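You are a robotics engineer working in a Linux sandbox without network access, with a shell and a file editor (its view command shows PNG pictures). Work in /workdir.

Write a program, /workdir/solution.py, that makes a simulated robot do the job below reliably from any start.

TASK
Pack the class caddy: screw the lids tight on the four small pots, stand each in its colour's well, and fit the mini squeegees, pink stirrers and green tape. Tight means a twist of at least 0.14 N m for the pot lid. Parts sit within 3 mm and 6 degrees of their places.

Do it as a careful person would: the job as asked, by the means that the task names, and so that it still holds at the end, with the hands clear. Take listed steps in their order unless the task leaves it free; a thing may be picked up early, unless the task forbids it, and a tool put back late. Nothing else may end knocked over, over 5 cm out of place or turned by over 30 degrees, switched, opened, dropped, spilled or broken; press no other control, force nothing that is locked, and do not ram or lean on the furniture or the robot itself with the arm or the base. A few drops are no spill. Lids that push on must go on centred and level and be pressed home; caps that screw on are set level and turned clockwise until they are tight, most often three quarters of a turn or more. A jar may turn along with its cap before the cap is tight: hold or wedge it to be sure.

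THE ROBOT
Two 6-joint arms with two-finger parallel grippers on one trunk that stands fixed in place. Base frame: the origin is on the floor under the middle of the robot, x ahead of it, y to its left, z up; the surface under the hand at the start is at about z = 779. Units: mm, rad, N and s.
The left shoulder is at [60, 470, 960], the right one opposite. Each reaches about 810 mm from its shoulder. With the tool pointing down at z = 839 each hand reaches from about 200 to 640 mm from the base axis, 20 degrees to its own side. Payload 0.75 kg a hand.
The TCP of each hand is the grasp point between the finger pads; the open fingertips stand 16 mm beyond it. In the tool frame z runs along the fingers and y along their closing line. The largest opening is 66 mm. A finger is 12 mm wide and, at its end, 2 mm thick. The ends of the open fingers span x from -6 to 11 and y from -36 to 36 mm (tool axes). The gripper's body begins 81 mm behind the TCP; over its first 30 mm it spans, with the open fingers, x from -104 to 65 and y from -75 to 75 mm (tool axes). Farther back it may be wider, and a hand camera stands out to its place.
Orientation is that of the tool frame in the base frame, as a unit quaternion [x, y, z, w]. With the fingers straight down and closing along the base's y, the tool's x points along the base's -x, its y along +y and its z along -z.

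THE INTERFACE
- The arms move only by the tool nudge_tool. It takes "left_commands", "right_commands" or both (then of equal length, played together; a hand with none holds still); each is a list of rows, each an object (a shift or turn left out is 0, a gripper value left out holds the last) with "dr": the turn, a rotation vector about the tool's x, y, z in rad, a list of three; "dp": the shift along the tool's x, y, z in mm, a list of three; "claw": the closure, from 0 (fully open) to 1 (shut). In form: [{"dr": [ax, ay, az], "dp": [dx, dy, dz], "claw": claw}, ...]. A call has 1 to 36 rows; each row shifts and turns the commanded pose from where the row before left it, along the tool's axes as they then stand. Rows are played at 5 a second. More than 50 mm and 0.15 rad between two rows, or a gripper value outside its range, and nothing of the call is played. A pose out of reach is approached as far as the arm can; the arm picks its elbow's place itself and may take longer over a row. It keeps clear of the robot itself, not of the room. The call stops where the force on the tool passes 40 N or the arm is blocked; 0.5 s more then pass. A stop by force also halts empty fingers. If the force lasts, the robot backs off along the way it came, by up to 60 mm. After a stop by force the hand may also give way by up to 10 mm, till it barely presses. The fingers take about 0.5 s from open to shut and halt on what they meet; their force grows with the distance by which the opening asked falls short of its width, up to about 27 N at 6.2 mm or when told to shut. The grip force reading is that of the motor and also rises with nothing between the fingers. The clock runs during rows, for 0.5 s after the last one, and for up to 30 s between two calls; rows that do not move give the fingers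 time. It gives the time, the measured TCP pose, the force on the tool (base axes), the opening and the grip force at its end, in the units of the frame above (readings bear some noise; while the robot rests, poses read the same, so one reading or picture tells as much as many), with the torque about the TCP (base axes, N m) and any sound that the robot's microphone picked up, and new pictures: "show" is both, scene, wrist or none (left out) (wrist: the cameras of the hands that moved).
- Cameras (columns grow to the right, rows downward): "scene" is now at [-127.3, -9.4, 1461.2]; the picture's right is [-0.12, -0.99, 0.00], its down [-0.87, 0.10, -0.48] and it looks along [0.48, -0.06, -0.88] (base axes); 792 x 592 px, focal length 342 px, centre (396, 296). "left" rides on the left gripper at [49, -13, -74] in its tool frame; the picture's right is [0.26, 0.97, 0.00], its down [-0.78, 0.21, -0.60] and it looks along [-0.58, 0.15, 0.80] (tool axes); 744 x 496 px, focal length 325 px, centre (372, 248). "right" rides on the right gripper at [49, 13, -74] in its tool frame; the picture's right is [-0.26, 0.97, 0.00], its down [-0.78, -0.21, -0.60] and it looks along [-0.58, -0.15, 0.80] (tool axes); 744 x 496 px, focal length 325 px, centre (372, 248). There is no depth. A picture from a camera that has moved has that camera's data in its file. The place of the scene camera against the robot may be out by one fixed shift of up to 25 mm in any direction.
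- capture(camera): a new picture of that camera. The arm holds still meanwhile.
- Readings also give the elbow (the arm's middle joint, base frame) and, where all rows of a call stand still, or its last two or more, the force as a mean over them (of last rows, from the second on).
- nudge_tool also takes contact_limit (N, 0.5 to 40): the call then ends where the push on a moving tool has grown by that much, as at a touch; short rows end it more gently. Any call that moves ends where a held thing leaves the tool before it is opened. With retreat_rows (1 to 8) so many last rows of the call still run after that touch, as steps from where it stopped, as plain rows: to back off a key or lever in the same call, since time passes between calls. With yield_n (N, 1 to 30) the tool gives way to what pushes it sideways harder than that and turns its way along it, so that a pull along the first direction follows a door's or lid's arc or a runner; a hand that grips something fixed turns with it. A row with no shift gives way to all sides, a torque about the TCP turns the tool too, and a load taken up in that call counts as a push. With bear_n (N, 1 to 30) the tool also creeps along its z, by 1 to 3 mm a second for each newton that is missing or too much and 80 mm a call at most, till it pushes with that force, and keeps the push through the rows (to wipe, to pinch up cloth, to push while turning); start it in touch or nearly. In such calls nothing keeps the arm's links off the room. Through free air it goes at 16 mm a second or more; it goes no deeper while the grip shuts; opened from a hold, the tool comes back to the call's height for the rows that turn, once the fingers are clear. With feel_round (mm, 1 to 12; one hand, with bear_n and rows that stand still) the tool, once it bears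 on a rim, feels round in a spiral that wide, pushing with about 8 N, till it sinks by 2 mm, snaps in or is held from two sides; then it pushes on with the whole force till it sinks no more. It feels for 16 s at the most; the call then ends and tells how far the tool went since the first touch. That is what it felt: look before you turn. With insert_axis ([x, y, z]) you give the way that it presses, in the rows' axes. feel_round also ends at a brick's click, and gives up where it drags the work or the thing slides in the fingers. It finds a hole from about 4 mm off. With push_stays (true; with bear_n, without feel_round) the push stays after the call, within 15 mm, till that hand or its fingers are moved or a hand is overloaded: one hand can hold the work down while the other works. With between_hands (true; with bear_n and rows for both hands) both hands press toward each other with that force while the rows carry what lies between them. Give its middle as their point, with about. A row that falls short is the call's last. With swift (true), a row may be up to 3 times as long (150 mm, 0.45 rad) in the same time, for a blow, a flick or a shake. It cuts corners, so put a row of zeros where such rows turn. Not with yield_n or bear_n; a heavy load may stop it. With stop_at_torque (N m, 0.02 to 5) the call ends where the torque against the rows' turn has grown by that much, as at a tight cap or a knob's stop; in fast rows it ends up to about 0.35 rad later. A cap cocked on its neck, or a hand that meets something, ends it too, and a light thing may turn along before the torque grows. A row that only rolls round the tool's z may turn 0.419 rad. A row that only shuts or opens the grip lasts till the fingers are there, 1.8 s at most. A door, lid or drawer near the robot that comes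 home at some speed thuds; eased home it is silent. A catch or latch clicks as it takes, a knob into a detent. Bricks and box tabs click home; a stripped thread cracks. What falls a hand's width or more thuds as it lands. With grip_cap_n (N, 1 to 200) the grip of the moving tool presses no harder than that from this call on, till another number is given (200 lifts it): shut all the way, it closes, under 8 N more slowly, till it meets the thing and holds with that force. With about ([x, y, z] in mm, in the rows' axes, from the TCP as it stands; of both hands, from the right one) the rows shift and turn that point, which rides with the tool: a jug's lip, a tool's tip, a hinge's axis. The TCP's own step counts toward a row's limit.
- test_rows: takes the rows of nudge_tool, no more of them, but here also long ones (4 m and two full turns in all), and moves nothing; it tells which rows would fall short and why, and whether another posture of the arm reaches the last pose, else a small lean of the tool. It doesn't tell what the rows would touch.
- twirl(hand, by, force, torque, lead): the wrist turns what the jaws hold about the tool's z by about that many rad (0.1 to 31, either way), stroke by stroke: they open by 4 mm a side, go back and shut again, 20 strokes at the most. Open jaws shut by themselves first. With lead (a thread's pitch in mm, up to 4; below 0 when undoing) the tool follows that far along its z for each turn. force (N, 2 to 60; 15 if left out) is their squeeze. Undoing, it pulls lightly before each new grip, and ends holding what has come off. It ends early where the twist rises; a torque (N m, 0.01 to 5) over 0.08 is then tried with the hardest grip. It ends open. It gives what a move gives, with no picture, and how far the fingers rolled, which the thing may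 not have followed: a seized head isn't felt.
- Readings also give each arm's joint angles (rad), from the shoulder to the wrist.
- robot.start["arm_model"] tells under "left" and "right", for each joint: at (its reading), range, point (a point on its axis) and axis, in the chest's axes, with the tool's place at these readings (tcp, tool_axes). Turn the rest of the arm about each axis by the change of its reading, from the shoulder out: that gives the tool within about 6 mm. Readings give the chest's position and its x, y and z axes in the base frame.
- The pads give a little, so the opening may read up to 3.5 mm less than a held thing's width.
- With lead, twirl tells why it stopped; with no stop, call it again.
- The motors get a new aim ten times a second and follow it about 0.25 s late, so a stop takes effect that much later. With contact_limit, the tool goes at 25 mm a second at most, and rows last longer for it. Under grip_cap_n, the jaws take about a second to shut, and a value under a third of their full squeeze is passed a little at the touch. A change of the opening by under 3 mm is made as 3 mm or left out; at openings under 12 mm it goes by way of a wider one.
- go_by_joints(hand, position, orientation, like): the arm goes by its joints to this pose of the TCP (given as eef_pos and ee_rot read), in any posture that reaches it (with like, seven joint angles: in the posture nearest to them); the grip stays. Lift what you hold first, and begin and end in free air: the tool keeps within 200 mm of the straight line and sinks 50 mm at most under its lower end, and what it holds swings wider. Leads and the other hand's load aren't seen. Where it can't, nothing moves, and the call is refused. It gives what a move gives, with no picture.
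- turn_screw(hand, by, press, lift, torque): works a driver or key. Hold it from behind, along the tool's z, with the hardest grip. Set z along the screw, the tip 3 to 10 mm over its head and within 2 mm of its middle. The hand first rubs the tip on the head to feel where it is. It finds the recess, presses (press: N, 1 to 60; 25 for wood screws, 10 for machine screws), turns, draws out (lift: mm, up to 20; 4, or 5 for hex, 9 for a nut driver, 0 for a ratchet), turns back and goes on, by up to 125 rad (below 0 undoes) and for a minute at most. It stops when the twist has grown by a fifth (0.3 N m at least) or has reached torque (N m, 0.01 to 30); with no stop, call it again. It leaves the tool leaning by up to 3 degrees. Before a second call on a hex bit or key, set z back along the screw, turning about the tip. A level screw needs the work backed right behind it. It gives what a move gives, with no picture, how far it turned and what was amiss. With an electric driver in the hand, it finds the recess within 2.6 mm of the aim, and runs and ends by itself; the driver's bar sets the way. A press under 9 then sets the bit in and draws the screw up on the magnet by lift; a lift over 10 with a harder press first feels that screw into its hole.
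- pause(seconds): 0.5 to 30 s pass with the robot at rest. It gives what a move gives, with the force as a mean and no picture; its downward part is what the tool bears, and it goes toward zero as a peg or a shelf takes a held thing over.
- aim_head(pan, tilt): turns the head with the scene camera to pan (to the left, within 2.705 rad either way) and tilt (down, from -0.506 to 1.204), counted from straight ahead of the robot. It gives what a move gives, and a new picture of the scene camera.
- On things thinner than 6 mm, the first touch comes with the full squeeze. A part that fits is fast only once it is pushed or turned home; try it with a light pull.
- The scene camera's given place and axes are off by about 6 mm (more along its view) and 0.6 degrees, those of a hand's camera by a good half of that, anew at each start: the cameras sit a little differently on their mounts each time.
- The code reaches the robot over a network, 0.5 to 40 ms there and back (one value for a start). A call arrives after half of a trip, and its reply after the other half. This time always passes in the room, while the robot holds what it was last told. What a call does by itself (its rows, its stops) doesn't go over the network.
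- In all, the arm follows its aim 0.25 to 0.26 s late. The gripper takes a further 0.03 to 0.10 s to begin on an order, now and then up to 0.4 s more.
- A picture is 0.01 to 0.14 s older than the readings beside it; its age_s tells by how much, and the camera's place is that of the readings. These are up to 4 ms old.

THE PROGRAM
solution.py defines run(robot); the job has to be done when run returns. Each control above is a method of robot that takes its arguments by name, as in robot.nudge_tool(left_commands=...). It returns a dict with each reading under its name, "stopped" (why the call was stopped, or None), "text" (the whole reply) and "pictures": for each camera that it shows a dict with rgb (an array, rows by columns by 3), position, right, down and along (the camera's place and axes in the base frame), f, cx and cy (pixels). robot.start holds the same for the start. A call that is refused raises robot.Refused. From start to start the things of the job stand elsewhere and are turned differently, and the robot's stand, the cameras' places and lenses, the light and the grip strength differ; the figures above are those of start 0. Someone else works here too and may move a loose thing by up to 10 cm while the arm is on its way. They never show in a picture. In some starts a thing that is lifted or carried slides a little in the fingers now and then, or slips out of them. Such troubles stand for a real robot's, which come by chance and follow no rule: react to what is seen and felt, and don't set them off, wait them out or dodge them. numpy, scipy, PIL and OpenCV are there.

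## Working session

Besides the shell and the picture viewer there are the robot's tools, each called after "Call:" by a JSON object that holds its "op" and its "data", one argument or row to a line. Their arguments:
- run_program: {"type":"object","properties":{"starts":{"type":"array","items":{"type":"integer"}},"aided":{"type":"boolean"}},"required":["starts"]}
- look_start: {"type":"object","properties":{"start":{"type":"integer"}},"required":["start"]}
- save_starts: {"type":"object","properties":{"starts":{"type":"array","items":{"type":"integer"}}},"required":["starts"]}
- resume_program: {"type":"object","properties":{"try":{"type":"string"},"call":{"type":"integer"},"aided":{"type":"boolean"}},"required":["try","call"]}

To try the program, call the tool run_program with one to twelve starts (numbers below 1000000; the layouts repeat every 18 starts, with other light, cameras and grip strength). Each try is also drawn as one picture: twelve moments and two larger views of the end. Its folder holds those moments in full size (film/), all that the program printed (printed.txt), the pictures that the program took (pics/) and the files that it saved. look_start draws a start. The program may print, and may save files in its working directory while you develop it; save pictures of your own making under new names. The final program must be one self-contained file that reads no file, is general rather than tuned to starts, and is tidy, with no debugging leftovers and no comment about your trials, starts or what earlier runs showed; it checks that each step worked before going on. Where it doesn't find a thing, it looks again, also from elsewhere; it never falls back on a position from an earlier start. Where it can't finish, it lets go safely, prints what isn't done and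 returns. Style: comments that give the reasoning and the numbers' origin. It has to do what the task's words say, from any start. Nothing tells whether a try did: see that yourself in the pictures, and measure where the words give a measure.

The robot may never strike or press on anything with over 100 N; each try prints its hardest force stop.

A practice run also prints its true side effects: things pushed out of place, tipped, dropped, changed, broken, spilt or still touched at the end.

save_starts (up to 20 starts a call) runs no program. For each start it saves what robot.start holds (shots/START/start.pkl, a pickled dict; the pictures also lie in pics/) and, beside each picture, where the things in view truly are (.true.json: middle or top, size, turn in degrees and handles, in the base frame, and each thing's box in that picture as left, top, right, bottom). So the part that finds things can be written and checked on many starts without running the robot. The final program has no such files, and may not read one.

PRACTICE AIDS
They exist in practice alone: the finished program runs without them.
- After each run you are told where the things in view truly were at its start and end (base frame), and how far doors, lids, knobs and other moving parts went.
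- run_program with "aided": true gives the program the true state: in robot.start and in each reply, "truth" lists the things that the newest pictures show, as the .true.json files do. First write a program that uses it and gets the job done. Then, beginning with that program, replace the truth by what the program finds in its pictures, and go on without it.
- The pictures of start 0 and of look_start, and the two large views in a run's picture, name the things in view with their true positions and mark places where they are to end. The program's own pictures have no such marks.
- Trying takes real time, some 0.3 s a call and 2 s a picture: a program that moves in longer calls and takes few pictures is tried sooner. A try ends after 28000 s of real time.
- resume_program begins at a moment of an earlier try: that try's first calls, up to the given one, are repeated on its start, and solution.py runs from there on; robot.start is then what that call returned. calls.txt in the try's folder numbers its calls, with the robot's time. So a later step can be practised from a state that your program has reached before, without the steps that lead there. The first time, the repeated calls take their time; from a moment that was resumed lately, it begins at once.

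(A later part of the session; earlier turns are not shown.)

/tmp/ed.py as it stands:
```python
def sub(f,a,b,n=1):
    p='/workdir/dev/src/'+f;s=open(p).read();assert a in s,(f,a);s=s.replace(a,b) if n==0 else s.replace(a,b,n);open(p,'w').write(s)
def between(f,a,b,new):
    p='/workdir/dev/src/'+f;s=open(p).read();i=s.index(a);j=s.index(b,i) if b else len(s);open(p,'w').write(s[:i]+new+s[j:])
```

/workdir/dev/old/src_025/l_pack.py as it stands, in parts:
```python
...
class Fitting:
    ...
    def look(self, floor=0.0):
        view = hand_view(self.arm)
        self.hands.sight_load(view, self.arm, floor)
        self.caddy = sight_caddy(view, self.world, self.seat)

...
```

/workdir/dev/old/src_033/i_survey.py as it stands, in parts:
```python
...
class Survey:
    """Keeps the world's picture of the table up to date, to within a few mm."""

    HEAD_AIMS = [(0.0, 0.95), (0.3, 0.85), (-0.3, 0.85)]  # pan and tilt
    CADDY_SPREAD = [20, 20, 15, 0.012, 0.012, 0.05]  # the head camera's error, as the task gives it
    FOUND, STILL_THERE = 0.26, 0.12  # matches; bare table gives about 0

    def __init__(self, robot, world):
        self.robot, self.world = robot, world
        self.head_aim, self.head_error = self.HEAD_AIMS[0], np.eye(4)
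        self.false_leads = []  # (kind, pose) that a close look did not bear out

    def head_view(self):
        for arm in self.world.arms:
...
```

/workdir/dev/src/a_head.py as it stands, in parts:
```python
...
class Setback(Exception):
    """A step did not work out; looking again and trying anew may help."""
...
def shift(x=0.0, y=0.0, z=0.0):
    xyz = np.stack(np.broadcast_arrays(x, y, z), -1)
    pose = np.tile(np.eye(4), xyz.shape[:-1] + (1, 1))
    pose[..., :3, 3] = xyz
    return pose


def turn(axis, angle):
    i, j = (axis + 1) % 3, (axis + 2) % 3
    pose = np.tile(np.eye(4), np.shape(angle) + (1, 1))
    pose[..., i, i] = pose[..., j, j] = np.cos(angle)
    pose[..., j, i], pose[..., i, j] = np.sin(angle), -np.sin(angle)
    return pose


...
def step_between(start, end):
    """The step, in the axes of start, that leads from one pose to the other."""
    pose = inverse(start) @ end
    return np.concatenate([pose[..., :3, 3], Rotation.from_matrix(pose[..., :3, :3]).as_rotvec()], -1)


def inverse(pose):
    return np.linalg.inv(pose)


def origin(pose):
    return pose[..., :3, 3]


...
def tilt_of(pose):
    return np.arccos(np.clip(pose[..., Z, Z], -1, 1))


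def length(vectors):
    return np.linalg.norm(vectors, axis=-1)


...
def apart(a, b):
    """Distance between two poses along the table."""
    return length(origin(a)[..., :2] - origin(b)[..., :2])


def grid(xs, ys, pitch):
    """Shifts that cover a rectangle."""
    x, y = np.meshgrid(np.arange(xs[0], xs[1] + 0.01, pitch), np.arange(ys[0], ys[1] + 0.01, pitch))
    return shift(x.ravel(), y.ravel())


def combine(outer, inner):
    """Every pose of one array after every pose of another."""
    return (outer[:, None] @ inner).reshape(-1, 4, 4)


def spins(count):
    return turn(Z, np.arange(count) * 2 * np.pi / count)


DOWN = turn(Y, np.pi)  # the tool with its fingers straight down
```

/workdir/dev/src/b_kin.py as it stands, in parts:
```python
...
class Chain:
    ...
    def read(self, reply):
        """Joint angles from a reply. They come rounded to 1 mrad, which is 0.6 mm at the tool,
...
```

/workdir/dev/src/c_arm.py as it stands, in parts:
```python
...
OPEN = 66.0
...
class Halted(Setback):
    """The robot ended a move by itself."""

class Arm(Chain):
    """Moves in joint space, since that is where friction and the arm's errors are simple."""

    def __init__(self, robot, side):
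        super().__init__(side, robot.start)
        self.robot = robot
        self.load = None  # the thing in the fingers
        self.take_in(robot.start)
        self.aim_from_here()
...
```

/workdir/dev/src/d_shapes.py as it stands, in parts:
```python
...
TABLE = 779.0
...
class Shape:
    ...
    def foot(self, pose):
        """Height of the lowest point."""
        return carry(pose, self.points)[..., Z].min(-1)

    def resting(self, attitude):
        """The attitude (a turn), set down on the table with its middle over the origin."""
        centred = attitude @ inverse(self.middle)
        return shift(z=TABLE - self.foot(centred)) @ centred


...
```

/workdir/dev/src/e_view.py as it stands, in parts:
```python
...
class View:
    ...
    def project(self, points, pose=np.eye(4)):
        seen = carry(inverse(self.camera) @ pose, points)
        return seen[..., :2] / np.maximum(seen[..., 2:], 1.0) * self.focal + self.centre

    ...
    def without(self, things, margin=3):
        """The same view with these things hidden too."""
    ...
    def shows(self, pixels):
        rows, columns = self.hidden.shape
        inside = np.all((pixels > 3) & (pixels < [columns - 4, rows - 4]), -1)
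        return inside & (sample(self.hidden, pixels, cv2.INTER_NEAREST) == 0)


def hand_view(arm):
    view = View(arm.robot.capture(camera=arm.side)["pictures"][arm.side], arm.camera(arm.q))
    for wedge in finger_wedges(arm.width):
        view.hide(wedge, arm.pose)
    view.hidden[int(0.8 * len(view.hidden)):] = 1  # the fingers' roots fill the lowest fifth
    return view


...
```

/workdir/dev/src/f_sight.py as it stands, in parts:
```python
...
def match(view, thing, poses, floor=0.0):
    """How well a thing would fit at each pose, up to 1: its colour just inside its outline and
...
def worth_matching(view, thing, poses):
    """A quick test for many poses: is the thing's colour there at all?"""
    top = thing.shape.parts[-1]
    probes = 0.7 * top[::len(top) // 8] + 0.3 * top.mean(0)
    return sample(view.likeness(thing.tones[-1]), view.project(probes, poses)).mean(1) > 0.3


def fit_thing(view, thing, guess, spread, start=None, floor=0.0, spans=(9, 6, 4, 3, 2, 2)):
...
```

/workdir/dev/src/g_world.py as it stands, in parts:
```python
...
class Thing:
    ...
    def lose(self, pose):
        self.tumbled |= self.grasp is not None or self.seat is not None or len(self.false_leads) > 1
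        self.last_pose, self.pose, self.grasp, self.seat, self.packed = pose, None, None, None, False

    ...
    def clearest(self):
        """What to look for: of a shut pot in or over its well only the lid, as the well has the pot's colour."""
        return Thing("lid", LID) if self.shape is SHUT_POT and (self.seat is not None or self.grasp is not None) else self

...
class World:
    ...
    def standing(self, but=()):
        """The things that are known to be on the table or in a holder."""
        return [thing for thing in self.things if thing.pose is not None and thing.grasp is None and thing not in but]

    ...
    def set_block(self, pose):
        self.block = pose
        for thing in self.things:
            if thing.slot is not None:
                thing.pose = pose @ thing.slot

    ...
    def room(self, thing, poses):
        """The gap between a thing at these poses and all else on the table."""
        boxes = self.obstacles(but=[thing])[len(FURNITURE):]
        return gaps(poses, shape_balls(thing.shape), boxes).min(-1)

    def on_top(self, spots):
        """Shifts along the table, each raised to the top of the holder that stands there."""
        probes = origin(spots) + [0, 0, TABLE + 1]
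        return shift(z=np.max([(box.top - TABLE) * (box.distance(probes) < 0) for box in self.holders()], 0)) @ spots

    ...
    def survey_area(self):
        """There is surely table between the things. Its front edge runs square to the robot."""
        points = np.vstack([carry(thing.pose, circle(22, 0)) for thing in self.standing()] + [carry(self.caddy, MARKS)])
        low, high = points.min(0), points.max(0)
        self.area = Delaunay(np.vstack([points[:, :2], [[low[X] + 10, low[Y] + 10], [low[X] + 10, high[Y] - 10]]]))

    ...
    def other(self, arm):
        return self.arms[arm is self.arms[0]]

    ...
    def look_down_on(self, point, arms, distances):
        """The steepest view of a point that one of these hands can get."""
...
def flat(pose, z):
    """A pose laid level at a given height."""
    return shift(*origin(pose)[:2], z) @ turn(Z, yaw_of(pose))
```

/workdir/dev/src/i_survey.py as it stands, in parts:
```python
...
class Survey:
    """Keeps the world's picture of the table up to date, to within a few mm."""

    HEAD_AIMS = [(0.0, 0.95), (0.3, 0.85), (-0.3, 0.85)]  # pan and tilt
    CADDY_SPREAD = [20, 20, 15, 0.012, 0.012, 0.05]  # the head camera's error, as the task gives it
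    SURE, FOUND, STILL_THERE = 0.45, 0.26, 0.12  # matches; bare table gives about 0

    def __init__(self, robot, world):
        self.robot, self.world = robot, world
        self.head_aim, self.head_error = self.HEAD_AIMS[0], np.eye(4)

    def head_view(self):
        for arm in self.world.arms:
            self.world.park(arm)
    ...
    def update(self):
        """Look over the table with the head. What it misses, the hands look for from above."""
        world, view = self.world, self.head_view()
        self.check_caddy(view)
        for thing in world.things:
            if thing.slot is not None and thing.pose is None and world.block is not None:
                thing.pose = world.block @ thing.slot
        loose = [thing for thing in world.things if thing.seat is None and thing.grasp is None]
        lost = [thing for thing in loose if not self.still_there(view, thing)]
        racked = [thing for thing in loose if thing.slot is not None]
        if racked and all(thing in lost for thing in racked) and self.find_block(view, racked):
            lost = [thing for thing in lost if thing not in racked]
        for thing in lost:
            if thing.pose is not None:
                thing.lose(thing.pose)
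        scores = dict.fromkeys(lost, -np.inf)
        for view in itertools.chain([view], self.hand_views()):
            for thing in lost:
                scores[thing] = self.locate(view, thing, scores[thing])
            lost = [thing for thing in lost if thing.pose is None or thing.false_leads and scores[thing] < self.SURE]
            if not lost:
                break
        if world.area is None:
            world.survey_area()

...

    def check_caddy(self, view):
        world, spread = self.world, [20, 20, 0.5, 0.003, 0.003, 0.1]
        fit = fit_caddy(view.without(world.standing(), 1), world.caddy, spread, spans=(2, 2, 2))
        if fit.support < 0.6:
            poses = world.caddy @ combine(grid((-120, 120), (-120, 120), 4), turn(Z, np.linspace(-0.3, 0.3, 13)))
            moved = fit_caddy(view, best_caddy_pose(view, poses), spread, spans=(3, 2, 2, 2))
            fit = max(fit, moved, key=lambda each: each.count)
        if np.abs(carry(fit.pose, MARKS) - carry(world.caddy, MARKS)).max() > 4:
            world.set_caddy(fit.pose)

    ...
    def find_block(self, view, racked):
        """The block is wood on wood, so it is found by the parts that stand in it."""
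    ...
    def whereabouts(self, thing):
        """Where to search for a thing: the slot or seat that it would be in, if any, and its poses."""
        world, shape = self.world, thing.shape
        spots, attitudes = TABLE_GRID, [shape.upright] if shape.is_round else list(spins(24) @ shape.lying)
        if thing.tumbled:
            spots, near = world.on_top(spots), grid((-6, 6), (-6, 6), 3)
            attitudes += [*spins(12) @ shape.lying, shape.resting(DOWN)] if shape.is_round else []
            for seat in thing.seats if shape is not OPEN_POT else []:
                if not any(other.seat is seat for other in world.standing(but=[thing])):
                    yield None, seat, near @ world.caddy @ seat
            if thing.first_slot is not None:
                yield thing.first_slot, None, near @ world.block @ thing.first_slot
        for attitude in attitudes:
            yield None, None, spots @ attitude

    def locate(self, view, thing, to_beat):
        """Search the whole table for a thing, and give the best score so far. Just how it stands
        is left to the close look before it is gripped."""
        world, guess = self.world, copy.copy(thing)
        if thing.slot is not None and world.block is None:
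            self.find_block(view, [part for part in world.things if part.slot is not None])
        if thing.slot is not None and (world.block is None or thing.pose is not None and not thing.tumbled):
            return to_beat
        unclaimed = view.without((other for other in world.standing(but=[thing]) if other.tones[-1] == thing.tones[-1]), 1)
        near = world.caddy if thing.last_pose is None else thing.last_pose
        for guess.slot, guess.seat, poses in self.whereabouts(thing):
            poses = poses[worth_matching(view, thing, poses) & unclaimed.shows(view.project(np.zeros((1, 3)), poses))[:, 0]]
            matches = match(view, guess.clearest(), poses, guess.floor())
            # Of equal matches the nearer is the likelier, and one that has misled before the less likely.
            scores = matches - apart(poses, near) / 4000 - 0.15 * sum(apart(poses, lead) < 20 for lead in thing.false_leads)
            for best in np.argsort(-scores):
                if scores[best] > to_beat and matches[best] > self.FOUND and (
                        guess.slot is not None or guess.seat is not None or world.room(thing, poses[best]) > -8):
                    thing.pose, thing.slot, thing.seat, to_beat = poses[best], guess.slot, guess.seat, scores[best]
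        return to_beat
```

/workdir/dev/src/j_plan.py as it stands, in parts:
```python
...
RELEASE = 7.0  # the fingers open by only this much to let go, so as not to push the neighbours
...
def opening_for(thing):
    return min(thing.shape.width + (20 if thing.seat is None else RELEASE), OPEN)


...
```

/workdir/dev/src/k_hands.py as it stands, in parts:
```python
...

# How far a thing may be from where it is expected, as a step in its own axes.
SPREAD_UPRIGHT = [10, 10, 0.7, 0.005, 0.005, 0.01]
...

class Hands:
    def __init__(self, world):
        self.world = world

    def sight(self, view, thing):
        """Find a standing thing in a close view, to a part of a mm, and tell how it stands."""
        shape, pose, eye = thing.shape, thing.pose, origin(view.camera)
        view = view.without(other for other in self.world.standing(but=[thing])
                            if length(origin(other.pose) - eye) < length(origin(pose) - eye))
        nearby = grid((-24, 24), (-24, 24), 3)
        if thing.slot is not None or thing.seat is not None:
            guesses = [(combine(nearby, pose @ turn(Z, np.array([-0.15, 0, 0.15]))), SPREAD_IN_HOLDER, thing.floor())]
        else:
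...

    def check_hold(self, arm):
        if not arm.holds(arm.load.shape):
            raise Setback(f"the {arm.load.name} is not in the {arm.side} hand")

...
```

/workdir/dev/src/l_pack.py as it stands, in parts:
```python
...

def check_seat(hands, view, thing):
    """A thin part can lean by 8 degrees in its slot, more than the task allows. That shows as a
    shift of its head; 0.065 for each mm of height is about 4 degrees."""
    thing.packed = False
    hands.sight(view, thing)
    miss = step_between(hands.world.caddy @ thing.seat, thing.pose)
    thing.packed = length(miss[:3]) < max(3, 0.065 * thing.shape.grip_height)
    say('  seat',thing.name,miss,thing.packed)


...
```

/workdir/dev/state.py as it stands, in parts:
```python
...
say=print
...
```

```bash
cd /workdir; cat dev/src/m_lids.py dev/src/n_job.py; cat dev/exp/drop.py; cat dev/wrap.py
```

```text
# ---------------------------------------------------------------------------------------------
# Screwing the lids on
# ---------------------------------------------------------------------------------------------

LID_SET, LID_SEATED = 37.0, 33.0  # height of the lid's middle: set on the neck, and screwed down
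STROKE = (-2.85, 2.85)  # of the wrist's roll; rising is clockwise, seen from above
PRESS = 7.0  # N, keeps the lid in its thread
TWIST = 0.28  # N m; twice what the task asks, as the reading of it is rough
FIRM_TWIST = 0.19  # still safely tight, if it is read several times running
SEAL = 0.5  # N m for each rad that a seated lid is turned on


def bearing(arm, poses):
    return np.arctan2(*(origin(poses) - arm.shoulder).T[[Y, X]])


def wound_back(arm, places, grasp):
    """The tool, straight down and with its wrist rolled back, that holds a round thing at a place."""
    grasp = shift(*origin(grasp)) @ UPRIGHT
    places = shift(*origin(places).T) @ turn(Z, bearing(arm, places) + np.pi / 2)
    roll = np.nan_to_num(arm.solve(places @ inverse(grasp))[..., ROLL])
    return places @ turn(Z, roll - STROKE[0]) @ inverse(grasp)


def level_grip_by(twister):
    return lambda arm, grasp: 0.0 if arm is twister and abs(lean_of(grasp)) < 0.1 else np.inf


def over(pot, height):
    return pot.pose @ shift(z=height - pot.shape.grip_height)


class Lidder:
    """One hand sets the lid and runs it down. On the table the pot begins to turn along before
    the lid is tight, so it is then lifted by the lid and the other hand holds it for the rest."""

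    def __init__(self, hands):
        self.hands, self.world = hands, hands.world

    def twisting_cost(self, arm, pot, places):
        """The cost of turning a lid all the way round, with the fingers straight down."""
        tools = shift(*origin(places)[:, :2].T, TABLE + LID_SEATED + 11) @ turn(Z, bearing(arm, places)) @ DOWN
        costs = strain(arm, np.stack([tools, shift(z=LOOK_BACK) @ tools]))
        boxes = self.world.obstacles(but=[pot])
        for i in np.flatnonzero(costs < np.inf):
            costs[i] += crowding(arm, (tools[i] @ spins(16))[:, None], 56, boxes)[0]
        return costs

    def prepare(self, pot):
        """See that the pot stands where an arm can twist its lid, and give that arm."""
        world, hands = self.world, self.hands
        for _ in range(3):
            costs = [self.twisting_cost(arm, pot, pot.pose[None])[0] for arm in world.arms]
            if min(costs) < RELAY_COST / 2 and tilt_of(pot.pose) < 0.3:
                return world.arms[np.argmin(costs)]
            hands.hold_nothing_but(pot)
            places, tolls = free_places(world, pot)
            tolls += apart(places, pot.pose) / 100
            tolls += np.min([self.twisting_cost(arm, pot, places) for arm in world.arms], 0)
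            leg = hands.bring(pot, places[np.argmin(tolls)], TABLE, any_grip)
            hands.put_down(leg.arm, leg.pose)
        raise Setback(f"there is no room to turn a lid on the {pot.name}")

    def set_lid(self, arm, pot):
        world, hands = self.world, self.hands

        def tool_at(height):
            return wound_back(arm, over(pot, height), lid.grasp)

        lid = hands.easiest(world.lids, over(pot, LID_SET), TABLE, level_grip_by(arm))
        for _ in range(4):
            hands.bring(lid, over(pot, LID_SET), TABLE, level_grip_by(arm))
            # From straight above the lid would hide the pot, so the hand stands back from it.
            asides = shift(z=np.arange(0, 80, 10)) @ tool_at(LID_SET + 18) @ shift(x=-42)
            free = gaps(asides, world.balls(arm), world.obstacles()).min(-1) > 8
            world.travel(arm, arm.solve(asides[np.argmax(free)]))
            view, planned = hand_view(arm), pot.pose
            hands.sight_load(view, arm)
            hands.sight(view, pot)
            if apart(planned, pot.pose) > 15 or tilt_of(pot.pose) > 0.3:
                raise Setback(f"the {pot.name} has been moved")
            world.travel(arm, arm.solve(tool_at(LID_SET + 16)))
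            for _ in range(3):
                arm.slide(tool_at(LID_SET + 9))
                arm.slide(tool_at(LID_SET - 3))
                say('  set',origin(inverse(over(pot,LID_SET))@arm.pose@lid.grasp),'grasp',origin(lid.grasp),'%.2f'%lean_of(lid.grasp))
                if (arm.pose @ lid.grasp)[Z, 3] < over(pot, LID_SET + 2.5)[Z, 3]:  # on the rim it is 5 mm higher
                    return lid
            arm.slide(shift(z=9) @ arm.pose)
        raise Setback(f"the lid would not go onto the {pot.name}")

    @staticmethod
    def roll(arm, angle, press=0.0):
        """Roll the wrist alone, while the other joints keep their place and press along the tool."""
        torques = arm.jacobian(arm.q)[Z] * press / 1000
        aim = arm.q + arm.lead(arm.q, np.tanh(2 * torques)) + torques / STIFFNESS
        arm.send([aim, np.r_[aim[:ROLL], angle]])

    def wind_back(self, arm):
        """Let go of the lid, roll back for another stroke and grip it again."""
        arm.relax()
        arm.grip(56)
        self.roll(arm, STROKE[0])
        arm.grip(0)
        self.hands.check_hold(arm)

    def run_down(self, arm):
        """Two strokes make 1.8 turns, and a lid is seated after about 1.2. The pot may be lifted
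        by it once it has gone half of the way down."""
        before = arm.pose[Z, 3]
        for stroke in range(4):
            self.roll(arm, STROKE[1], PRESS)
            sunk = before - arm.pose[Z, 3]
            say('  sank %.1f'%sunk)
            self.wind_back(arm)
            if stroke > 0 and sunk > (LID_SET - LID_SEATED) / 2:
                break

    def meeting(self, arm, pot):
        """The nearest and lowest place where the other hand can grip the pot from the side:
        the pot's place, and that hand's pose as seen from there."""
        world, holder = self.world, self.world.other(arm)
        heights = TABLE + SHUT_POT.grip_height + np.arange(70, 200, 20)
        places = combine(grid((250, 600), (-250, 250), 50), shift(z=heights))
        places = places[world.over_table(carry(places, circle(25, 0, 8)))]  # in case it slips
        twists = wound_back(arm, places, pot.grasp)
        costs = strain(arm, twists[None] @ turn(Z, -STROKE[0]))
        costs += apart(places, arm.pose) / 150 + (origin(places)[:, Z] - TABLE) / 40
        # The holder's fingers lie level, its camera below, its pads well under the lid's fingertips.
        headings = turn(Z, bearing(holder, places)[:, None] + np.linspace(-1.2, 1.2, 9))
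        holds = shift(z=9 - SHUT_POT.grip_height) @ headings @ turn(Y, np.pi / 2) @ shift(z=-4)
        ways = places[:, None] @ holds @ shift(z=np.array([0, -35, -70]))[:, None, None]
        costs = costs[:, None] + strain(holder, ways)
        for place, heading in zip(*np.unravel_index(np.argsort(costs, None), costs.shape)):
            if costs[place, heading] == np.inf:
                break
            way, twister = ways[:, place, heading], world.arm_boxes(arm, arm.solve(twists[place]))
            if (gaps(way, hand_balls(OPEN), world.obstacles()).min() > 15 and gaps(way, BODY_BALLS, twister).min() > 15
                    and gaps(twists[place] @ spins(8), world.balls(arm), world.obstacles()).min() > 15
                    and world.free_way(holder, holder.solve(way[-1]), world.obstacles() + twister) is not None):
                return places[place], holds[place, heading]
        raise Setback("the hands have no room to meet")

    def twist_by(self, arm, angle):
        """Roll on, and give the wrist's torque: the mean of its reading and of what its lag says."""
        if arm.q[ROLL] + angle > STROKE[1]:
            self.wind_back(arm)
        self.roll(arm, arm.q[ROLL] + angle)
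        reading = -np.dot(arm.reply[arm.side + "_ft_torque"], arm.pose[:3, Z])
        return (reading + (arm.aim_q[ROLL] - arm.q[ROLL]) * STIFFNESS[ROLL]) / 2

    def twist_tight(self, arm, pot, friction):
        twists = [0.0]
        # A weak grip may slip a little short of TWIST, and the lid would then walk out of the fingers.
        while twists[-1] < TWIST and min(twists[-4:]) < FIRM_TWIST:
            if len(twists) > 50:
                raise Setback(f"the lid of the {pot.name} does not get tight")
            twists.append(self.twist_by(arm, np.clip(0.7 * (TWIST - twists[-1]) / SEAL, 0.1, 0.3)) - friction)
        say('  twists',np.array(twists[1:]),'friction %.2f'%friction)
        arm.relax()

    def tighten(self, arm, pot):
        world, holder = self.world, self.world.other(arm)
        place, hold = self.meeting(arm, pot)
        arm.slide(shift(z=15) @ arm.pose)
        world.travel(arm, arm.solve(wound_back(arm, place, pot.grasp)))
        self.hands.sight_load(hand_view(arm), arm)
        arm.slide(wound_back(arm, place, pot.grasp))
        friction = np.mean([self.twist_by(arm, 0.1) for _ in range(3)])  # the wrist's own, as it turns freely
        hold = shift(*origin(arm.pose @ pot.grasp)) @ hold
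        holder.grip(OPEN)
        world.travel(holder, holder.solve(hold @ shift(z=-70)))
        holder.slide(hold @ shift(z=-35))
        holder.settle(hold, 1.8)
        holder.grip(0)
        if not holder.holds(OPEN_POT):
            if holder.width < 5 and arm.holds(LID):  # there is nothing under the lid
                arm.load = Thing("lid", LID)
                arm.load.pose, arm.load.grasp = over(pot, LID_SET), pot.grasp
                world.lids.append(arm.load)
                pot.reshape(OPEN_POT)
                pot.grasp = None
            raise Setback(f"the {holder.side} hand missed the {pot.name}")
        self.twist_tight(arm, pot, friction)
        pot.tight = True
        holder.grip(OPEN)
        holder.slide(holder.pose @ shift(z=-70))
        world.park(holder)

    def shut(self, pot):
        world, hands = self.world, self.hands
        if pot.pose is None:
            raise Setback(f"the {pot.name} is not in sight")
        arm = self.prepare(pot)
        if pot.shape is OPEN_POT:
            lid = self.set_lid(arm, pot)
            world.lids.remove(lid)
            pot.reshape(SHUT_POT)
            arm.load, pot.grasp = pot, lid.grasp
            self.run_down(arm)
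        else:
            hands.bring(pot, pot.pose, TABLE, level_grip_by(arm))
        self.tighten(arm, pot)
        hands.put_down(arm, Leg(world, pot, world.caddy @ pot.seats[0], CADDY_TOP, any_grip, rest=True).pose)


# ---------------------------------------------------------------------------------------------
# The job
# ---------------------------------------------------------------------------------------------

class Job:
    TRIES, ROUNDS = 5, 2

    def __init__(self, robot):
        self.world = World([Arm(robot, side) for side in ("left", "right")])
        self.survey = Survey(robot, self.world)
        self.hands = Hands(self.world)
        self.puller, self.lidder = Puller(self.world), Lidder(self.hands)
        self.setbacks = (Setback, robot.Refused)
        self.inspected = False

    def open_steps(self):
        """The steps that are not done, in the task's order: their names, and what to call."""
        world = self.world
        steps = [("bring the caddy within reach", self.puller.run)] * (not self.puller.done)
        steps += [(f"shut the {pot.name} for packing", partial(self.lidder.shut, pot)) for pot in world.pots if not pot.tight]
        for things in [[pot] for pot in world.pots if pot.tight] + [world.squeegees, world.stirrers, [world.tape]]:
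            steps += [(f"fit a {things[0].name} at {origin(seat)[X]:+.0f} mm", partial(self.pack, things, seat))
                      for seat in things[0].seats if not any(thing.packed and thing.seat is seat for thing in things)]
        return steps + [("inspect the caddy", self.inspect)] * (not self.inspected)

    def pack(self, things, seat):
        self.inspected = False
        there = [thing for thing in things if thing.seat is seat]
        Fitting(self.hands, there or [thing for thing in things if thing.seat is None], seat).run()

    def inspect(self):
        """Look at each half of the caddy from above, as fitting one thing may have jogged another."""
        world = self.world
        self.hands.hold_nothing_but(None)
        packed = [thing for thing in world.things if thing.packed]
        for side in -1, 1:
            middle = shift(side * CADDY_SIZE[X] / 4, 15)
            view = world.look_down_on(origin(world.caddy @ middle), world.arms, (200, 260))
            if not sight_caddy(view, world, middle):
                raise Setback("the caddy is not where it was seen")
            for thing in packed:
                if thing.seat is not None and side * origin(thing.seat)[X] > 0:
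                    check_seat(self.hands, view, thing)
        if not all(thing.packed for thing in packed):
            raise Setback("not everything sits right")
        self.inspected = True

    def attempt(self, name, *actions):
        """Do some actions. After a setback the hands back off, the empty one first, as it may
        be holding what the other one carries."""
        try:
            for action in actions:
                action()
            return True
        except self.setbacks as setback:
            print(f"{name}: {setback}")
            say('SETBACK',[f.name for f in traceback.extract_tb(setback.__traceback__)][2:])
        for arm in sorted(self.world.arms, key=lambda arm: arm.load is not None):
            try:
                self.hands.back_off(arm)
            except self.setbacks as setback:
                print(f"backing off: {setback}")
        return False

    def work(self):
        failures = Counter()
        for allowed in self.TRIES * np.arange(1, self.ROUNDS + 1):
            while steps := [step for step in self.open_steps() if failures[step[0]] < allowed]:
                name, action = steps[0]
                say(name)
                failures[name] += not self.attempt(name, self.survey.update, action)

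    def clear_hands(self):
        self.hands.hold_nothing_but(None)
        for arm in self.world.arms:
            self.world.park(arm)

    def run(self):
        for arm in self.world.arms:
            arm.agree_on_aim()
        if any(self.attempt("find the caddy", self.survey.begin) for _ in range(self.TRIES)):
            self.work()
        any(self.attempt("clear the hands", self.clear_hands) for _ in range(self.TRIES))
        for name, _ in self.open_steps():
            print("Not done:", name)


def run(robot):
    Job(robot).run()
_play=Arm.play
RNG=None;P_DROP=0.035
def play(self,rows):
    global RNG
    if RNG is None: RNG=np.random.default_rng(int(self.robot.start['left_eef_pos'][0]*10))
    st=[f.name for f in traceback.extract_stack()]
    carrying=self.load is not None and self.holds(self.load.shape) and ('travel' in st or 'pick' in st and 'slide' in st)
    if carrying and rows and 'dp' in rows[0] and RNG.random()<P_DROP*min(len(rows)+1,8):
        k=int(RNG.integers(len(rows)));rows=[dict(r) for r in rows[:k+1]][-36:] if k<36 else [dict(rows[0])]
        rows[-1]['claw']=max(0,1-(self.width+10)/OPEN);name=self.load.name
        _play(self,rows);_play(self,[{'claw':1.0}]);self.aim_from_here()
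        say('DROP',name,origin(self.pose).round());raise Halted('dropped')
    _play(self,rows)
Arm.play=play


# ===== development only =====
import pickle, time as _time, traceback
np.set_printoptions(precision=2, suppress=True, linewidth=200)
import builtins
_notes=[]
def print(*a): _notes.append(' '.join(map(str,a)))
class Spy:
    def __init__(s,robot):
        s._r=robot; s.log=[]; s.start=robot.start; s.Refused=robot.Refused; s.world=None; s.notes=[]; s.last=robot.start
        s._add('start',{},robot.start)
    def _add(s,name,args,r):
        d={k:v for k,v in r.items() if k not in('pictures','text')}
        d['pictures']={c:{**{k:v for k,v in p.items() if k!='rgb'},'jpg':cv2.imencode('.png',p['rgb'],[cv2.IMWRITE_PNG_COMPRESSION,1])[1]} for c,p in r.get('pictures',{}).items()}
        d['more']=[l for l in r.get('text','').split('\n') if not l.startswith(('left_','right_','chest','head pan','time:','left joints','right joints'))]
        d['name']=name; d['args']={k:(len(v) if k.endswith('commands') else v) for k,v in args.items()}
        w=s.world
        if w is not None:
            d['arms']={a.side:dict(q=a.q.copy(),aim_q=a.aim_q.copy(),errors=a.errors.copy(),width=a.width) for a in w.arms}
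            d['world']=dict(caddy=w.caddy,block=w.block,things=[(t.kind,t.colour,t.shape is SHUT_POT,t.pose,t.grasp,t.seat) for t in w.things])
        d['stack']=[f.name for f in traceback.extract_stack()[:-2] if f.name not in('<module>','call')][-7:]
        s.log.append(d)
        if 'time' in r: s.last=r
        if r.get('stopped'): print('   !! call',len(s.log)-1,r['stopped'][:150])
        for l in d['more']:
            if 'thud' in l or 'crack' in l or 'sound' in l or 'click' in l: print('   !! call',len(s.log)-1,l[:150])
    def __getattr__(s,name):
        def call(**k):
            r=getattr(s._r,name)(**k); s._add(name,k,r); return r
        return call
SPY=None
_winit=World.__init__
def _w(self,arms): _winit(self,arms); SPY.world=self
World.__init__=_w
def truth(name,r=None): return [t for t in (r or SPY.last).get('truth',[]) if name in t['name']]
def say(*a): print('[%d %.0f]'%(len(SPY.log)-1,SPY.last['time']),*a)
_run=globals().get('run')
def run(robot):
    global SPY
    SPY=Spy(robot); t=_time.process_time()
    try: (globals().get('main') or _run)(SPY)
    finally:
        pickle.dump(SPY.log,open('log.pkl','wb')); say('end; cpu %.0f'%(_time.process_time()-t),'pictures',sum(len(d['pictures']) for d in SPY.log))
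        open('notes.txt','w').write('\n'.join(_notes)+'\n'); builtins.print('setbacks',sum('SETBACK' in n for n in _notes),'not done',sum('Not done' in n for n in _notes))
def fill_from_truth(w,T):
    P=lambda t,z:shift(t['centre'][0],t['centre'][1],z)@turn(Z,np.radians(t['yaw']))
    for kind,L in(('pot lid',w.lids),('squeegee',w.squeegees),('stirrer',w.stirrers),('tape',[w.tape])):
        for x,t in zip(L,[t for t in T if kind in t['name']]): x.pose=P(t,t['centre'][2]-t['size'][2]/2+x.shape.grip_height)
    for x in w.pots:
        for t in T:
            if x.colour+' paste' in t['name']: x.pose=P(t,TABLE+17)
    for t in T:
        if 'block' in t['name']: w.block=P(t,808)
```

```bash
cd /workdir; cat /tmp/ed.py; grep -n "Halted" dev/src/*.py; grep -n "\.sight(" dev/src/*.py; cat dev/state.py; ls runs | tail -12
```

```text
def sub(f,a,b,n=1):
    p='/workdir/dev/src/'+f;s=open(p).read();assert a in s,(f,a);s=s.replace(a,b) if n==0 else s.replace(a,b,n);open(p,'w').write(s)
def between(f,a,b,new):
    p='/workdir/dev/src/'+f;s=open(p).read();i=s.index(a);j=s.index(b,i) if b else len(s);open(p,'w').write(s[:i]+new+s[j:])
dev/src/c_arm.py:17:class Halted(Setback):
dev/src/c_arm.py:61:                raise Halted(self.reply["stopped"] or f"the {self.side} hand fell short of its aim")
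dev/src/k_hands.py:111:        self.sight(hand_view(arm), thing)
dev/src/l_pack.py:100:    hands.sight(view, thing)
dev/src/m_lids.py:81:            hands.sight(view, pot)
# rebuilds the program's world at a call of a logged run
__name__='x'
exec(open('/workdir/dev/see.py').read())
say=print
def world_at(L,i):
    r=L[i];w=World([arm_at(L,i,s) for s in('left','right')]);nxt=L[min(i+1,len(L)-1)]
    w.caddy,w.block=r['world']['caddy'],r['world']['block']
    n=sum(k=='lid' for k,*_ in r['world']['things']);w.lids=w.lids[:n]
    for t,(k,c,shut,pose,grasp,seat) in zip(w.things,r['world']['things']):
        if shut: t.shape,t.tones=SHUT_POT,[c,'lid']
        t.pose,t.grasp,t.seat=pose,grasp,seat
        if t.slot is not None and (pose is None or grasp is not None or apart(pose,w.block@t.slot)>8): t.slot=None
        if grasp is not None:
            a=min(w.arms,key=lambda a:abs(a.width-t.shape.width+1.2));a.load=t
    j=next(k for k,x in enumerate(L) if 'world' in x and x['world']['things'][0][3] is not None)
    if j<i-1:
        w0=world_at(L,j+0) if j!=i else w
        w.area=w0.area
    else: w.survey_area()
    return w
035_start18
035_start19
035_start24
035_start27
036_start18
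036_start19
036_start24
036_start27
037_start20
037_start22
037_start3
037_start8
```

```bash
cd /workdir; rm -rf dev/old/src_037; cp -r dev/src dev/old/src_037; cat > /tmp/e1.py <<'EOF'
exec(open('/tmp/ed.py').read())
# Halted was never told apart from other setbacks
between('c_arm.py','class Halted(Setback):','class Arm(Chain):','')
sub('c_arm.py','raise Halted(','raise Setback(')
s=open('/workdir/dev/exp/drop.py').read().replace('Halted','Setback');open('/workdir/dev/exp/drop.py','w').write(s)

# close looks become a section of their own, ahead of the survey
between('k_hands.py','# How far a thing may be from where','class Hands:','')
between('k_hands.py','    def sight(self, view, thing):','    def check_hold(self, arm):','')
sub('k_hands.py','''class Hands:
''','''SPREAD_HELD = [0.4, 0.7, 2.5, 0.1, 0.012, 0.012]  # the pads leave a thing three ways to slide


class Hands:
''')
sub('k_hands.py','self.sight(hand_view(arm), thing)','sight(world, hand_view(arm), thing)')
sub('l_pack.py','def check_seat(hands, view, thing):','def check_seat(world, view, thing):')
sub('l_pack.py','''    hands.sight(view, thing)
    miss = step_between(hands.world.caddy @ thing.seat, thing.pose)''','''    sight(world, view, thing)
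    miss = step_between(world.caddy @ thing.seat, thing.pose)''')
sub('l_pack.py','check_seat(self.hands, view, thing)','check_seat(self.world, view, thing)')
sub('n_job.py','check_seat(self.hands, view, thing)','check_seat(world, view, thing)')
sub('m_lids.py','hands.sight(view, pot)','sight(world, view, pot)')
open('/workdir/dev/src/i_close.py','w').write('''

# ---------------------------------------------------------------------------------------------
# Close looks
# ---------------------------------------------------------------------------------------------

# How far a thing may be from where it is expected, as a step in its own axes.
SPREAD_UPRIGHT = [10, 10, 0.7, 0.005, 0.005, 0.01]
SPREAD_IN_HOLDER = [10, 10, 0.7, 0.06, 0.02, 0.06]
SPREAD_LYING = [10, 0.7, 10, 0.01, 0.3, 0.01]
SPREAD_PROPPED = [10, 10, 10, 0.3, 0.3, 0.3]
GOOD_FIT = 0.4  # the share of an outline that must lie on edges; labels and glare take the rest


def best_fit(view, thing, tries, spread, floor=0.0):
    """Fit a thing, beginning at the three best of many poses that lie apart, since a shadow of
    about its colour may mislead one of them. None if it is not there."""
    tries, fits = tries[worth_matching(view, thing, tries)] if len(tries) > 1000 else tries, []
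    tries = tries[np.argsort(-match(view, thing, tries, floor))]
    while len(tries) and len(fits) < 3:
        fits.append(fit_thing(view, thing, tries[0], spread, floor=floor))
        tries = tries[apart(tries, tries[0]) > 4]
    good = [fit for fit in fits if fit.support > GOOD_FIT and match(view, thing, fit.pose[None], floor)[0] > 0.15]
    return max(good, key=lambda fit: fit.support, default=None)


def propped_poses(view, thing):
    """Poses for a thing that may be propped up anyhow, on the table or on up to a pot's height of
    other things: rounds of random tries, each finer than the last and spread about its best."""
    random, shape = np.random.default_rng(0), thing.shape

    def steps(count, size, angle):
        poses = shift(*random.normal(0, size, (3, count)))
        poses[:, :3, :3] = Rotation.from_rotvec(random.normal(0, angle, (count, 3))).as_matrix()
        return poses

    poses = thing.pose @ shape.middle @ steps(40000, 15, 2) @ inverse(shape.middle)
    # A round thing's outline is the same upside down.
    poses = poses[worth_matching(view, thing, poses) & (tilt_of(poses) < (1.7 if shape.is_round else 2.3))]
    for size in 5, 3, 1.5:
        poses = poses[np.abs(shape.foot(poses) - TABLE - 22) < 26]
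        poses = combine(poses[np.argsort(-match(view, thing, poses))[:30]], steps(60, size, size / 25))
    return poses


def sight(world, view, thing):
    """Find a standing thing in a close view, to a part of a mm, and tell how it stands."""
    shape, pose, eye = thing.shape, thing.pose, origin(view.camera)
    view = view.without(other for other in world.standing(but=[thing])
                        if length(origin(other.pose) - eye) < length(origin(pose) - eye))
    nearby, fits = grid((-24, 24), (-24, 24), 3), []

    def consider(tries, spread, floor=0.0, doubt=0.0):
        if fit := best_fit(view, thing.clearest(), tries, spread, floor):
            fits.append((fit.support - doubt, fit.pose))

    if thing.slot is not None or thing.seat is not None:
        consider(combine(nearby, pose @ turn(Z, np.array([-0.15, 0, 0.15]))), SPREAD_IN_HOLDER, thing.floor())
    else:
        there = nearby @ flat(pose @ shape.middle, 0)
        there = world.on_top(there) if thing.tumbled else there
        if shape.is_round:
            # Seen from nearly above, a pot's glossy side mirrors the table, and its foot is lost.
            for floor in [0.0] + [TABLE + 5] * (thing.kind == "pot"):
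                consider(there @ shape.upright, SPREAD_UPRIGHT, floor)
        for lying in np.split(spins(24) @ shape.lying, 2):
            consider(combine(there, lying), SPREAD_LYING, doubt=0.1 * shape.is_round)
        # A fit that is free in all six ways finds more edges, right or wrong, so it has to do well.
        if thing.tumbled and not any(support > 0.7 for support, _ in fits):
            consider(propped_poses(view, thing), SPREAD_PROPPED, doubt=0.15)
    if thing.tumbled: say('  tumbled',thing.name,[(round(s,2),origin(p).round(),round(tilt_of(p),2)) for s,p in fits])
    support, found = max(fits, key=lambda fit: fit[0], default=(0, None))
    if support < GOOD_FIT:
        thing.false_leads.append(pose)
        thing.lose(pose)
        raise Setback(f"the {thing.name} is not where it was seen")
    if thing.slot is not None:  # the block and the other parts in it go along
        world.set_block(shift(*origin(found - world.block @ thing.slot)[:2]) @ world.block)
    thing.pose = found
''')
between('i_survey.py','        scores = dict.fromkeys(lost, -np.inf)','    def check_caddy','''        for view in itertools.chain([view], self.hand_views(lost)):
            for thing in lost:
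                if self.locate(view, thing) and (thing.tumbled or thing.false_leads):
                    self.confirm(thing)
            lost = [thing for thing in lost if thing.pose is None]
            if not lost:
                break
        if world.area is None:
            world.survey_area()

    def hand_views(self, lost):
        """Views of where things were lost, and then all round the caddy."""
        world = self.world
        looks = [(thing.last_pose, world.arms) for thing in lost if thing.last_pose is not None]
        looks += [(shift(x, y * np.sign(arm.shoulder[Y])) @ world.caddy, [arm])
                  for arm in world.arms for x, y in ((-130, 40), (-110, 230), (70, 210))]
        for place, arms in looks:
            with suppress(Setback):
                yield world.look_down_on(origin(flat(place, TABLE)), arms, (260, 340))

    def confirm(self, thing):
        """From afar, a thing that may lie anyhow is easily misread."""
        with suppress(Setback):
            view = self.world.look_down_on(origin(thing.pose), self.world.arms, (170, 240))
            self.locate(view, thing)
            sight(self.world, view, thing)

''')
sub('i_survey.py','''            attitudes += [*spins(12) @ shape.lying, shape.resting(DOWN)] if shape.is_round else []''','''            attitudes += list(spins(12) @ shape.lying) if thing.kind == "pot" else []''')
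between('i_survey.py','    def locate(self, view, thing, to_beat):',None,'''    def locate(self, view, thing):
        """Search the whole table for a thing. Just how it stands is left to a close look."""
        world, guess, finds = self.world, copy.copy(thing), []
        if thing.slot is not None and world.block is None:
            self.find_block(view, [part for part in world.things if part.slot is not None])
        if thing.slot is not None and (world.block is None or thing.pose is not None and not thing.tumbled):
            return False
        unclaimed = view.without((other for other in world.standing(but=[thing]) if other.tones[-1] == thing.tones[-1]), 1)
        near = world.caddy if thing.last_pose is None else thing.last_pose
        for guess.slot, guess.seat, poses in self.whereabouts(thing):
            poses = poses[worth_matching(view, thing, poses) & unclaimed.shows(view.project(np.zeros((1, 3)), poses))[:, 0]]
            matches = match(view, guess.clearest(), poses, guess.floor())
            # Of equal matches the nearer is the likelier, and one that has misled before the less likely.
            scores = matches - apart(poses, near) / 4000 - 0.15 * sum(apart(poses, lead) < 20 for lead in thing.false_leads)
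            for best in np.argsort(-scores):
                if matches[best] > self.FOUND and (
                        guess.slot is not None or guess.seat is not None or world.room(thing, poses[best]) > -8):
                    finds.append((scores[best], poses[best], guess.slot, guess.seat))
                    break
        if finds:
            _, thing.pose, thing.slot, thing.seat = max(finds, key=lambda find: find[0])
        return bool(finds)
''')
sub('i_survey.py','    SURE, FOUND, STILL_THERE = 0.45, 0.26, 0.12  # matches; bare table gives about 0','    FOUND, STILL_THERE = 0.26, 0.12  # matches; bare table gives about 0')
sub('j_plan.py','''    return min(thing.shape.width + (20 if thing.seat is None else RELEASE), OPEN)''','''    """Wide, unless the thing may be hemmed in."""
    return min(thing.shape.width + (RELEASE if thing.seat is not None else 10 if thing.tumbled else 20), OPEN)''')
EOF
python3 /tmp/e1.py; sh dev/mk.sh; cat dev/see.py; cat /tmp/t2.py; cat dev/drops.py; python3 dev/drops.py '037_*' | head -80
```

```text
# usage: see.py run idx,idx|a-b [scale] [crop]
exec(open('/workdir/dev/data.py').read())
SH={'lid':LID,'tape':TAPE,'squeegee':SQUEEGEE,'stirrer':STIRRER}
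def things_of(r):
    out=[]
    for k,c,shut,pose,grasp,seat in r['world']['things']:
        t=Thing(k,SH.get(k) or (SHUT_POT if shut else OPEN_POT),c);t.pose,t.grasp,t.seat=pose,grasp,seat
        if shut: t.tones=[c,'lid']
        out.append(t)
    return out
def see(L,idx,sc=1,crop=None,cols=4):
    T=[]
    for i in idx:
        r=L[i];nxt=next((x for x in L[i+1:] if 'world' in x),r)
        if 'scene' in r['pictures']:
            img=pic(r,'scene')['rgb'][150:400,200:600];img=cv2.resize(img,(744,465),interpolation=cv2.INTER_CUBIC)
        else:
            a,v=view_at(L,i);img=v.rgb.copy()
            for t in things_of(nxt):
                if t.grasp is not None:
                    if abs(a.width-t.shape.width)<5: draw(img,v,t,a.pose@t.grasp)
                elif t.pose is not None and carry(inverse(v.camera)@t.pose,np.zeros((1,3)))[0,2]>40: draw(img,v,t,t.pose,t.floor(),(0,255,255))
            if nxt['world']['caddy'] is not None:
                px=v.project(MARKS,nxt['world']['caddy'])
                for p in px[v.shows(px)]: cv2.circle(img,(int(round(p[0])),int(round(p[1]))),0,(255,0,255),-1)
            if crop: img=img[crop[1]:crop[3],crop[0]:crop[2]].copy()
        cv2.putText(img,'%d %s'%(i,'.'.join(r['stack'][-3:-1])),(3,14),0,0.5,(255,255,255));T.append(img)
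    montage(T,cols,sc=sc)
if __name__=='__main__':
    L=loadlog(sys.argv[1]);idx=[]
    for s in sys.argv[2].split(','):
        a,b=(s.split('-')*2)[:2];idx+=[i for i in range(int(a),min(int(b)+1,len(L))) if L[i]['pictures']]
    sc=float(sys.argv[3]) if len(sys.argv)>3 else 0.6
    crop=eval(sys.argv[4]) if len(sys.argv)>4 else None
    w=(crop[2]-crop[0] if crop else 744)*sc
    see(L,idx,sc,crop,max(1,min(len(idx),int(1850//w))))
exec(open('/workdir/dev/state.py').read())
key={'lid':'pot lid','squeegee':'mini sq','stirrer':'paddle','tape':'green tape'}
def show(run,i,name):
    L=loadlog(run);w=world_at(L,i+1)
    for t in w.things:
        if t.name==name and t.pose is not None: print(run,i,name,origin(t.pose@t.shape.middle).round(),'tilt %.0f'%np.degrees(tilt_of(t.pose)),'seat' if t.seat is not None else '','held' if t.grasp is not None else '', 'room %.0f'%w.room(t,t.pose))
    print('     true',[(t['centre'],t['tilt']) for t in L[i]['truth'] if key.get(name,name.split()[0]+' paste') in t['name']])
for a in [(350,'lid'),(681,'squeegee'),(753,'stirrer'),(952,'white pot')]: show('037_start20',*a)
for a in [(141,'yellow pot'),(384,'blue pot'),(508,'red pot'),(530,'red pot'),(646,'squeegee'),(742,'stirrer'),(792,'tape')]: show('037_start3',*a)
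import re
exec(open('/workdir/dev/data.py').read())
key={'lid':'pot lid','squeegee':'mini sq','stirrer':'paddle','tape':'green tape'}
for run in sorted(sum([glob.glob('/workdir/runs/'+g) for g in sys.argv[1:]],[])):
    L=loadlog(run);print('==',run[14:]);prev='';last=None;n=0
    for l in open(run+'/notes.txt'):
        l=l.rstrip();m=re.match(r'\[(\d+) \d+\] DROP (.*) \[(.*)\]',l);out=None
        if 'held thing left' in l and '!!' in l: out='  REAL slip '+l[5:16]
        if m:
            i=int(m[1]);p=np.array(m[3].split(),float);r=next((x for x in L[i:] if x['name']=='aim_head'),L[-1])
            ts=[t for t in r['truth'] if key.get(m[2],m[2].split()[0]+' paste') in t['name']];t=min(ts,key=lambda t:length(np.array(t['centre'][:2])-p[:2])) if ts else None
            out='%d DROP %s from %s %s -> %s'%(i,m[2],p.astype(int),L[i]['stack'][-6:-4],t and (np.array(t['centre']).astype(int),t['tilt']))
        elif 'SETBACK' in l and 'dropped' not in prev: out='     '+l.split()[0]+' '+prev.split(': ')[-1][:60]+' '+re.sub("[' ]",'',l.split('SETBACK')[1])[:40]
        if out:
            k=re.sub(r'\[\d+','',out)
            if k==last: n+=1
            else:
                if n: print('          x',n+1)
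                print(out.replace('array','').replace("'",''));n=0
            last=k
        prev=l
== 037_start20
  REAL slip  call 106 s
     [106 the held thing left the tool; the commanded pose is now the  [tighten,travel,follow,send,play,play]
236 DROP lid from [404 298 861] [set_lid, travel] -> (([362, 315, 785]), 180)
254 DROP lid from [ 373 -201  832] [put_down, travel] -> (([ 372, -207,  785]), 0)
276 DROP lid from [400 305 848] [set_lid, travel] -> (([400, 303, 785]), 180)
308 DROP lid from [406 301 862] [set_lid, travel] -> (([437, 271, 821]), 180)
     [320 the white pot is not where it was seen [prepare,bring,pick,sight]
     [350 no grip takes the lid to its place [set_lid,bring,__init__,best_route]
404 DROP lid from [504 217 861] [set_lid, travel] -> (([517, 214, 802]), 90)
474 DROP lid from [529 294 854] [set_lid, travel] -> (([535, 289, 785]), 0)
570 DROP yellow pot from [329 147 894] [aim, travel] -> (([333, 138, 797]), 0)
672 DROP squeegee from [ 530 -150  904] [put_down, travel] -> (([ 535, -153,  810]), 0)
     [681 no grip takes the squeegee to its place [__init__,easiest,easiest,__init__,best_
          x 4
709 DROP stirrer from [ 531 -207  873] [pick, slide] -> (([ 485, -209,  827]), 2)
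744 DROP stirrer from [ 558 -109  919] [aim, travel] -> (([574, -41, 829]), 0)
     [753 no grip takes the stirrer to its place [__init__,easiest,easiest,__init__,best_
          x 4
782 DROP tape from [ 466 -283  830] [put_down, travel] -> (([ 464, -286,  786]), 0)
801 DROP tape from [ 365 -153  849] [put_down, travel] -> (([ 390, -175,  786]), 0)
823 DROP tape from [561  16 851] [aim, travel] -> (([569,   9, 808]), 0)
     [856 not everything sits right []
          x 2
     [930 the white pot is not where it was seen [prepare,bring,pick,sight]
     [952 no grip takes the white pot to its place [prepare,bring,__init__,best_route]
          x 4
     [976 no grip takes the squeegee to its place [__init__,easiest,easiest,__init__,best_
          x 5
     [1001 no grip takes the stirrer to its place [__init__,easiest,easiest,__init__,best_
== 037_start22
80 DROP lid from [ 344 -224  844] [set_lid, travel] -> (([ 356, -223,  801]), 61)
98 DROP red pot from [ 385 -202 1006] [put_down, travel] -> (([ 385, -205,  797]), 0)
     [110 no grip takes the red pot to its place [prepare,bring,__init__,best_route]
          x 3
159 DROP lid from [503 179 860] [set_lid, travel] -> (([509, 168, 802]), 60)
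254 DROP lid from [440 205 865] [set_lid, travel] -> (([450, 200, 785]), 180)
293 DROP lid from [428  50 870] [put_down, travel] -> (([427,  57, 785]), 0)
328 DROP lid from [517 163 865] [set_lid, travel] -> (([530, 144, 821]), 180)
     [340 the white pot is not where it was seen [prepare,bring,pick,sight]
     [362 no grip takes the white pot to its place [prepare,bring,__init__,best_route]
397 DROP lid from [ 307 -220  833] [put_down, travel] -> (([ 320, -235,  785]), 180)
     [481 the force on the tool passed its limit at 40 N (the readings [set_lid,slide,follow,send,play,play]
488 DROP lid from [ 370  400 1066] [park, travel] -> None
     [519 the lid is not where it was seen [set_lid,bring,pick,sight]
          x 2
638 DROP squeegee from [334 -90 812] [put_down, travel] -> (([ 353, -103,  783]), 87)
801 DROP tape from [564 -95 850] [aim, travel] -> (([567, -95, 808]), 0)
820 DROP tape from [566 -92 859] [aim, travel] -> (([575, -98, 820]), 46)
     [829 no grip takes the tape to its place [__init__,easiest,easiest,__init__,best_
          x 3
     [850 no grip takes the red pot to its place [prepare,bring,__init__,best_route]
          x 5
     [887 no grip takes the lid to its place [set_lid,bring,__init__,best_route]
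          x 6
     [1087 the lid is not where it was seen [set_lid,bring,pick,sight]
     [1139 no grip takes the lid to its place [set_lid,bring,__init__,best_route]
     [1148 no grip takes the lid to its place [set_lid,easiest,easiest,__init__,best_r
          x 2
     [1158 no grip takes the tape to its place [__init__,easiest,easiest,__init__,best_
          x 5
     [1187 not everything sits right []
     [1223 the stirrer does not sit right [run]
1243 DROP stirrer from [ 546 -173  878] [pick, slide] -> (([ 559, -145,  828]), 0)
== 037_start3
132 DROP yellow pot from [379 126 877] [put_down, travel] -> (([406, 113, 797]), 0)
     [141 no grip takes the yellow pot to its place [prepare,bring,__init__,best_route]
          x 4
216 DROP lid from [505 126 845] [set_lid, travel] -> (([506, 125, 816]), 0)
235 DROP lid from [384 -45 820] [put_down, travel] -> (([386, -80, 785]), 0)
272 DROP lid from [476 123 923] [set_lid, travel] -> (([460, 105, 785]), 180)
     [309 the white pot is not where it was seen [set_lid,sight]
320 DROP lid from [419 118 997] [look_down_on, travel] -> (([460, 105, 785]), 180)
     [329 the white pot is not in sight []
362 DROP blue pot from [572  77 841] [put_down, travel] -> (([573,  75, 797]), 0)
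     [384 no grip takes the blue pot to its place [prepare,bring,__init__,best_route]
          x 4
482 DROP red pot from [471  -4 881] [aim, travel] -> (([431,  14, 805]), 36)
     [508 no grip takes the red pot to its place [__init__,bring,__init__,best_route]
     [530 no grip takes the red pot to its place [__init__,easiest,easiest,__init__,best_Exception ignored on flushing sys.stdout:
BrokenPipeError: [Errno 32] Broken pipe
```

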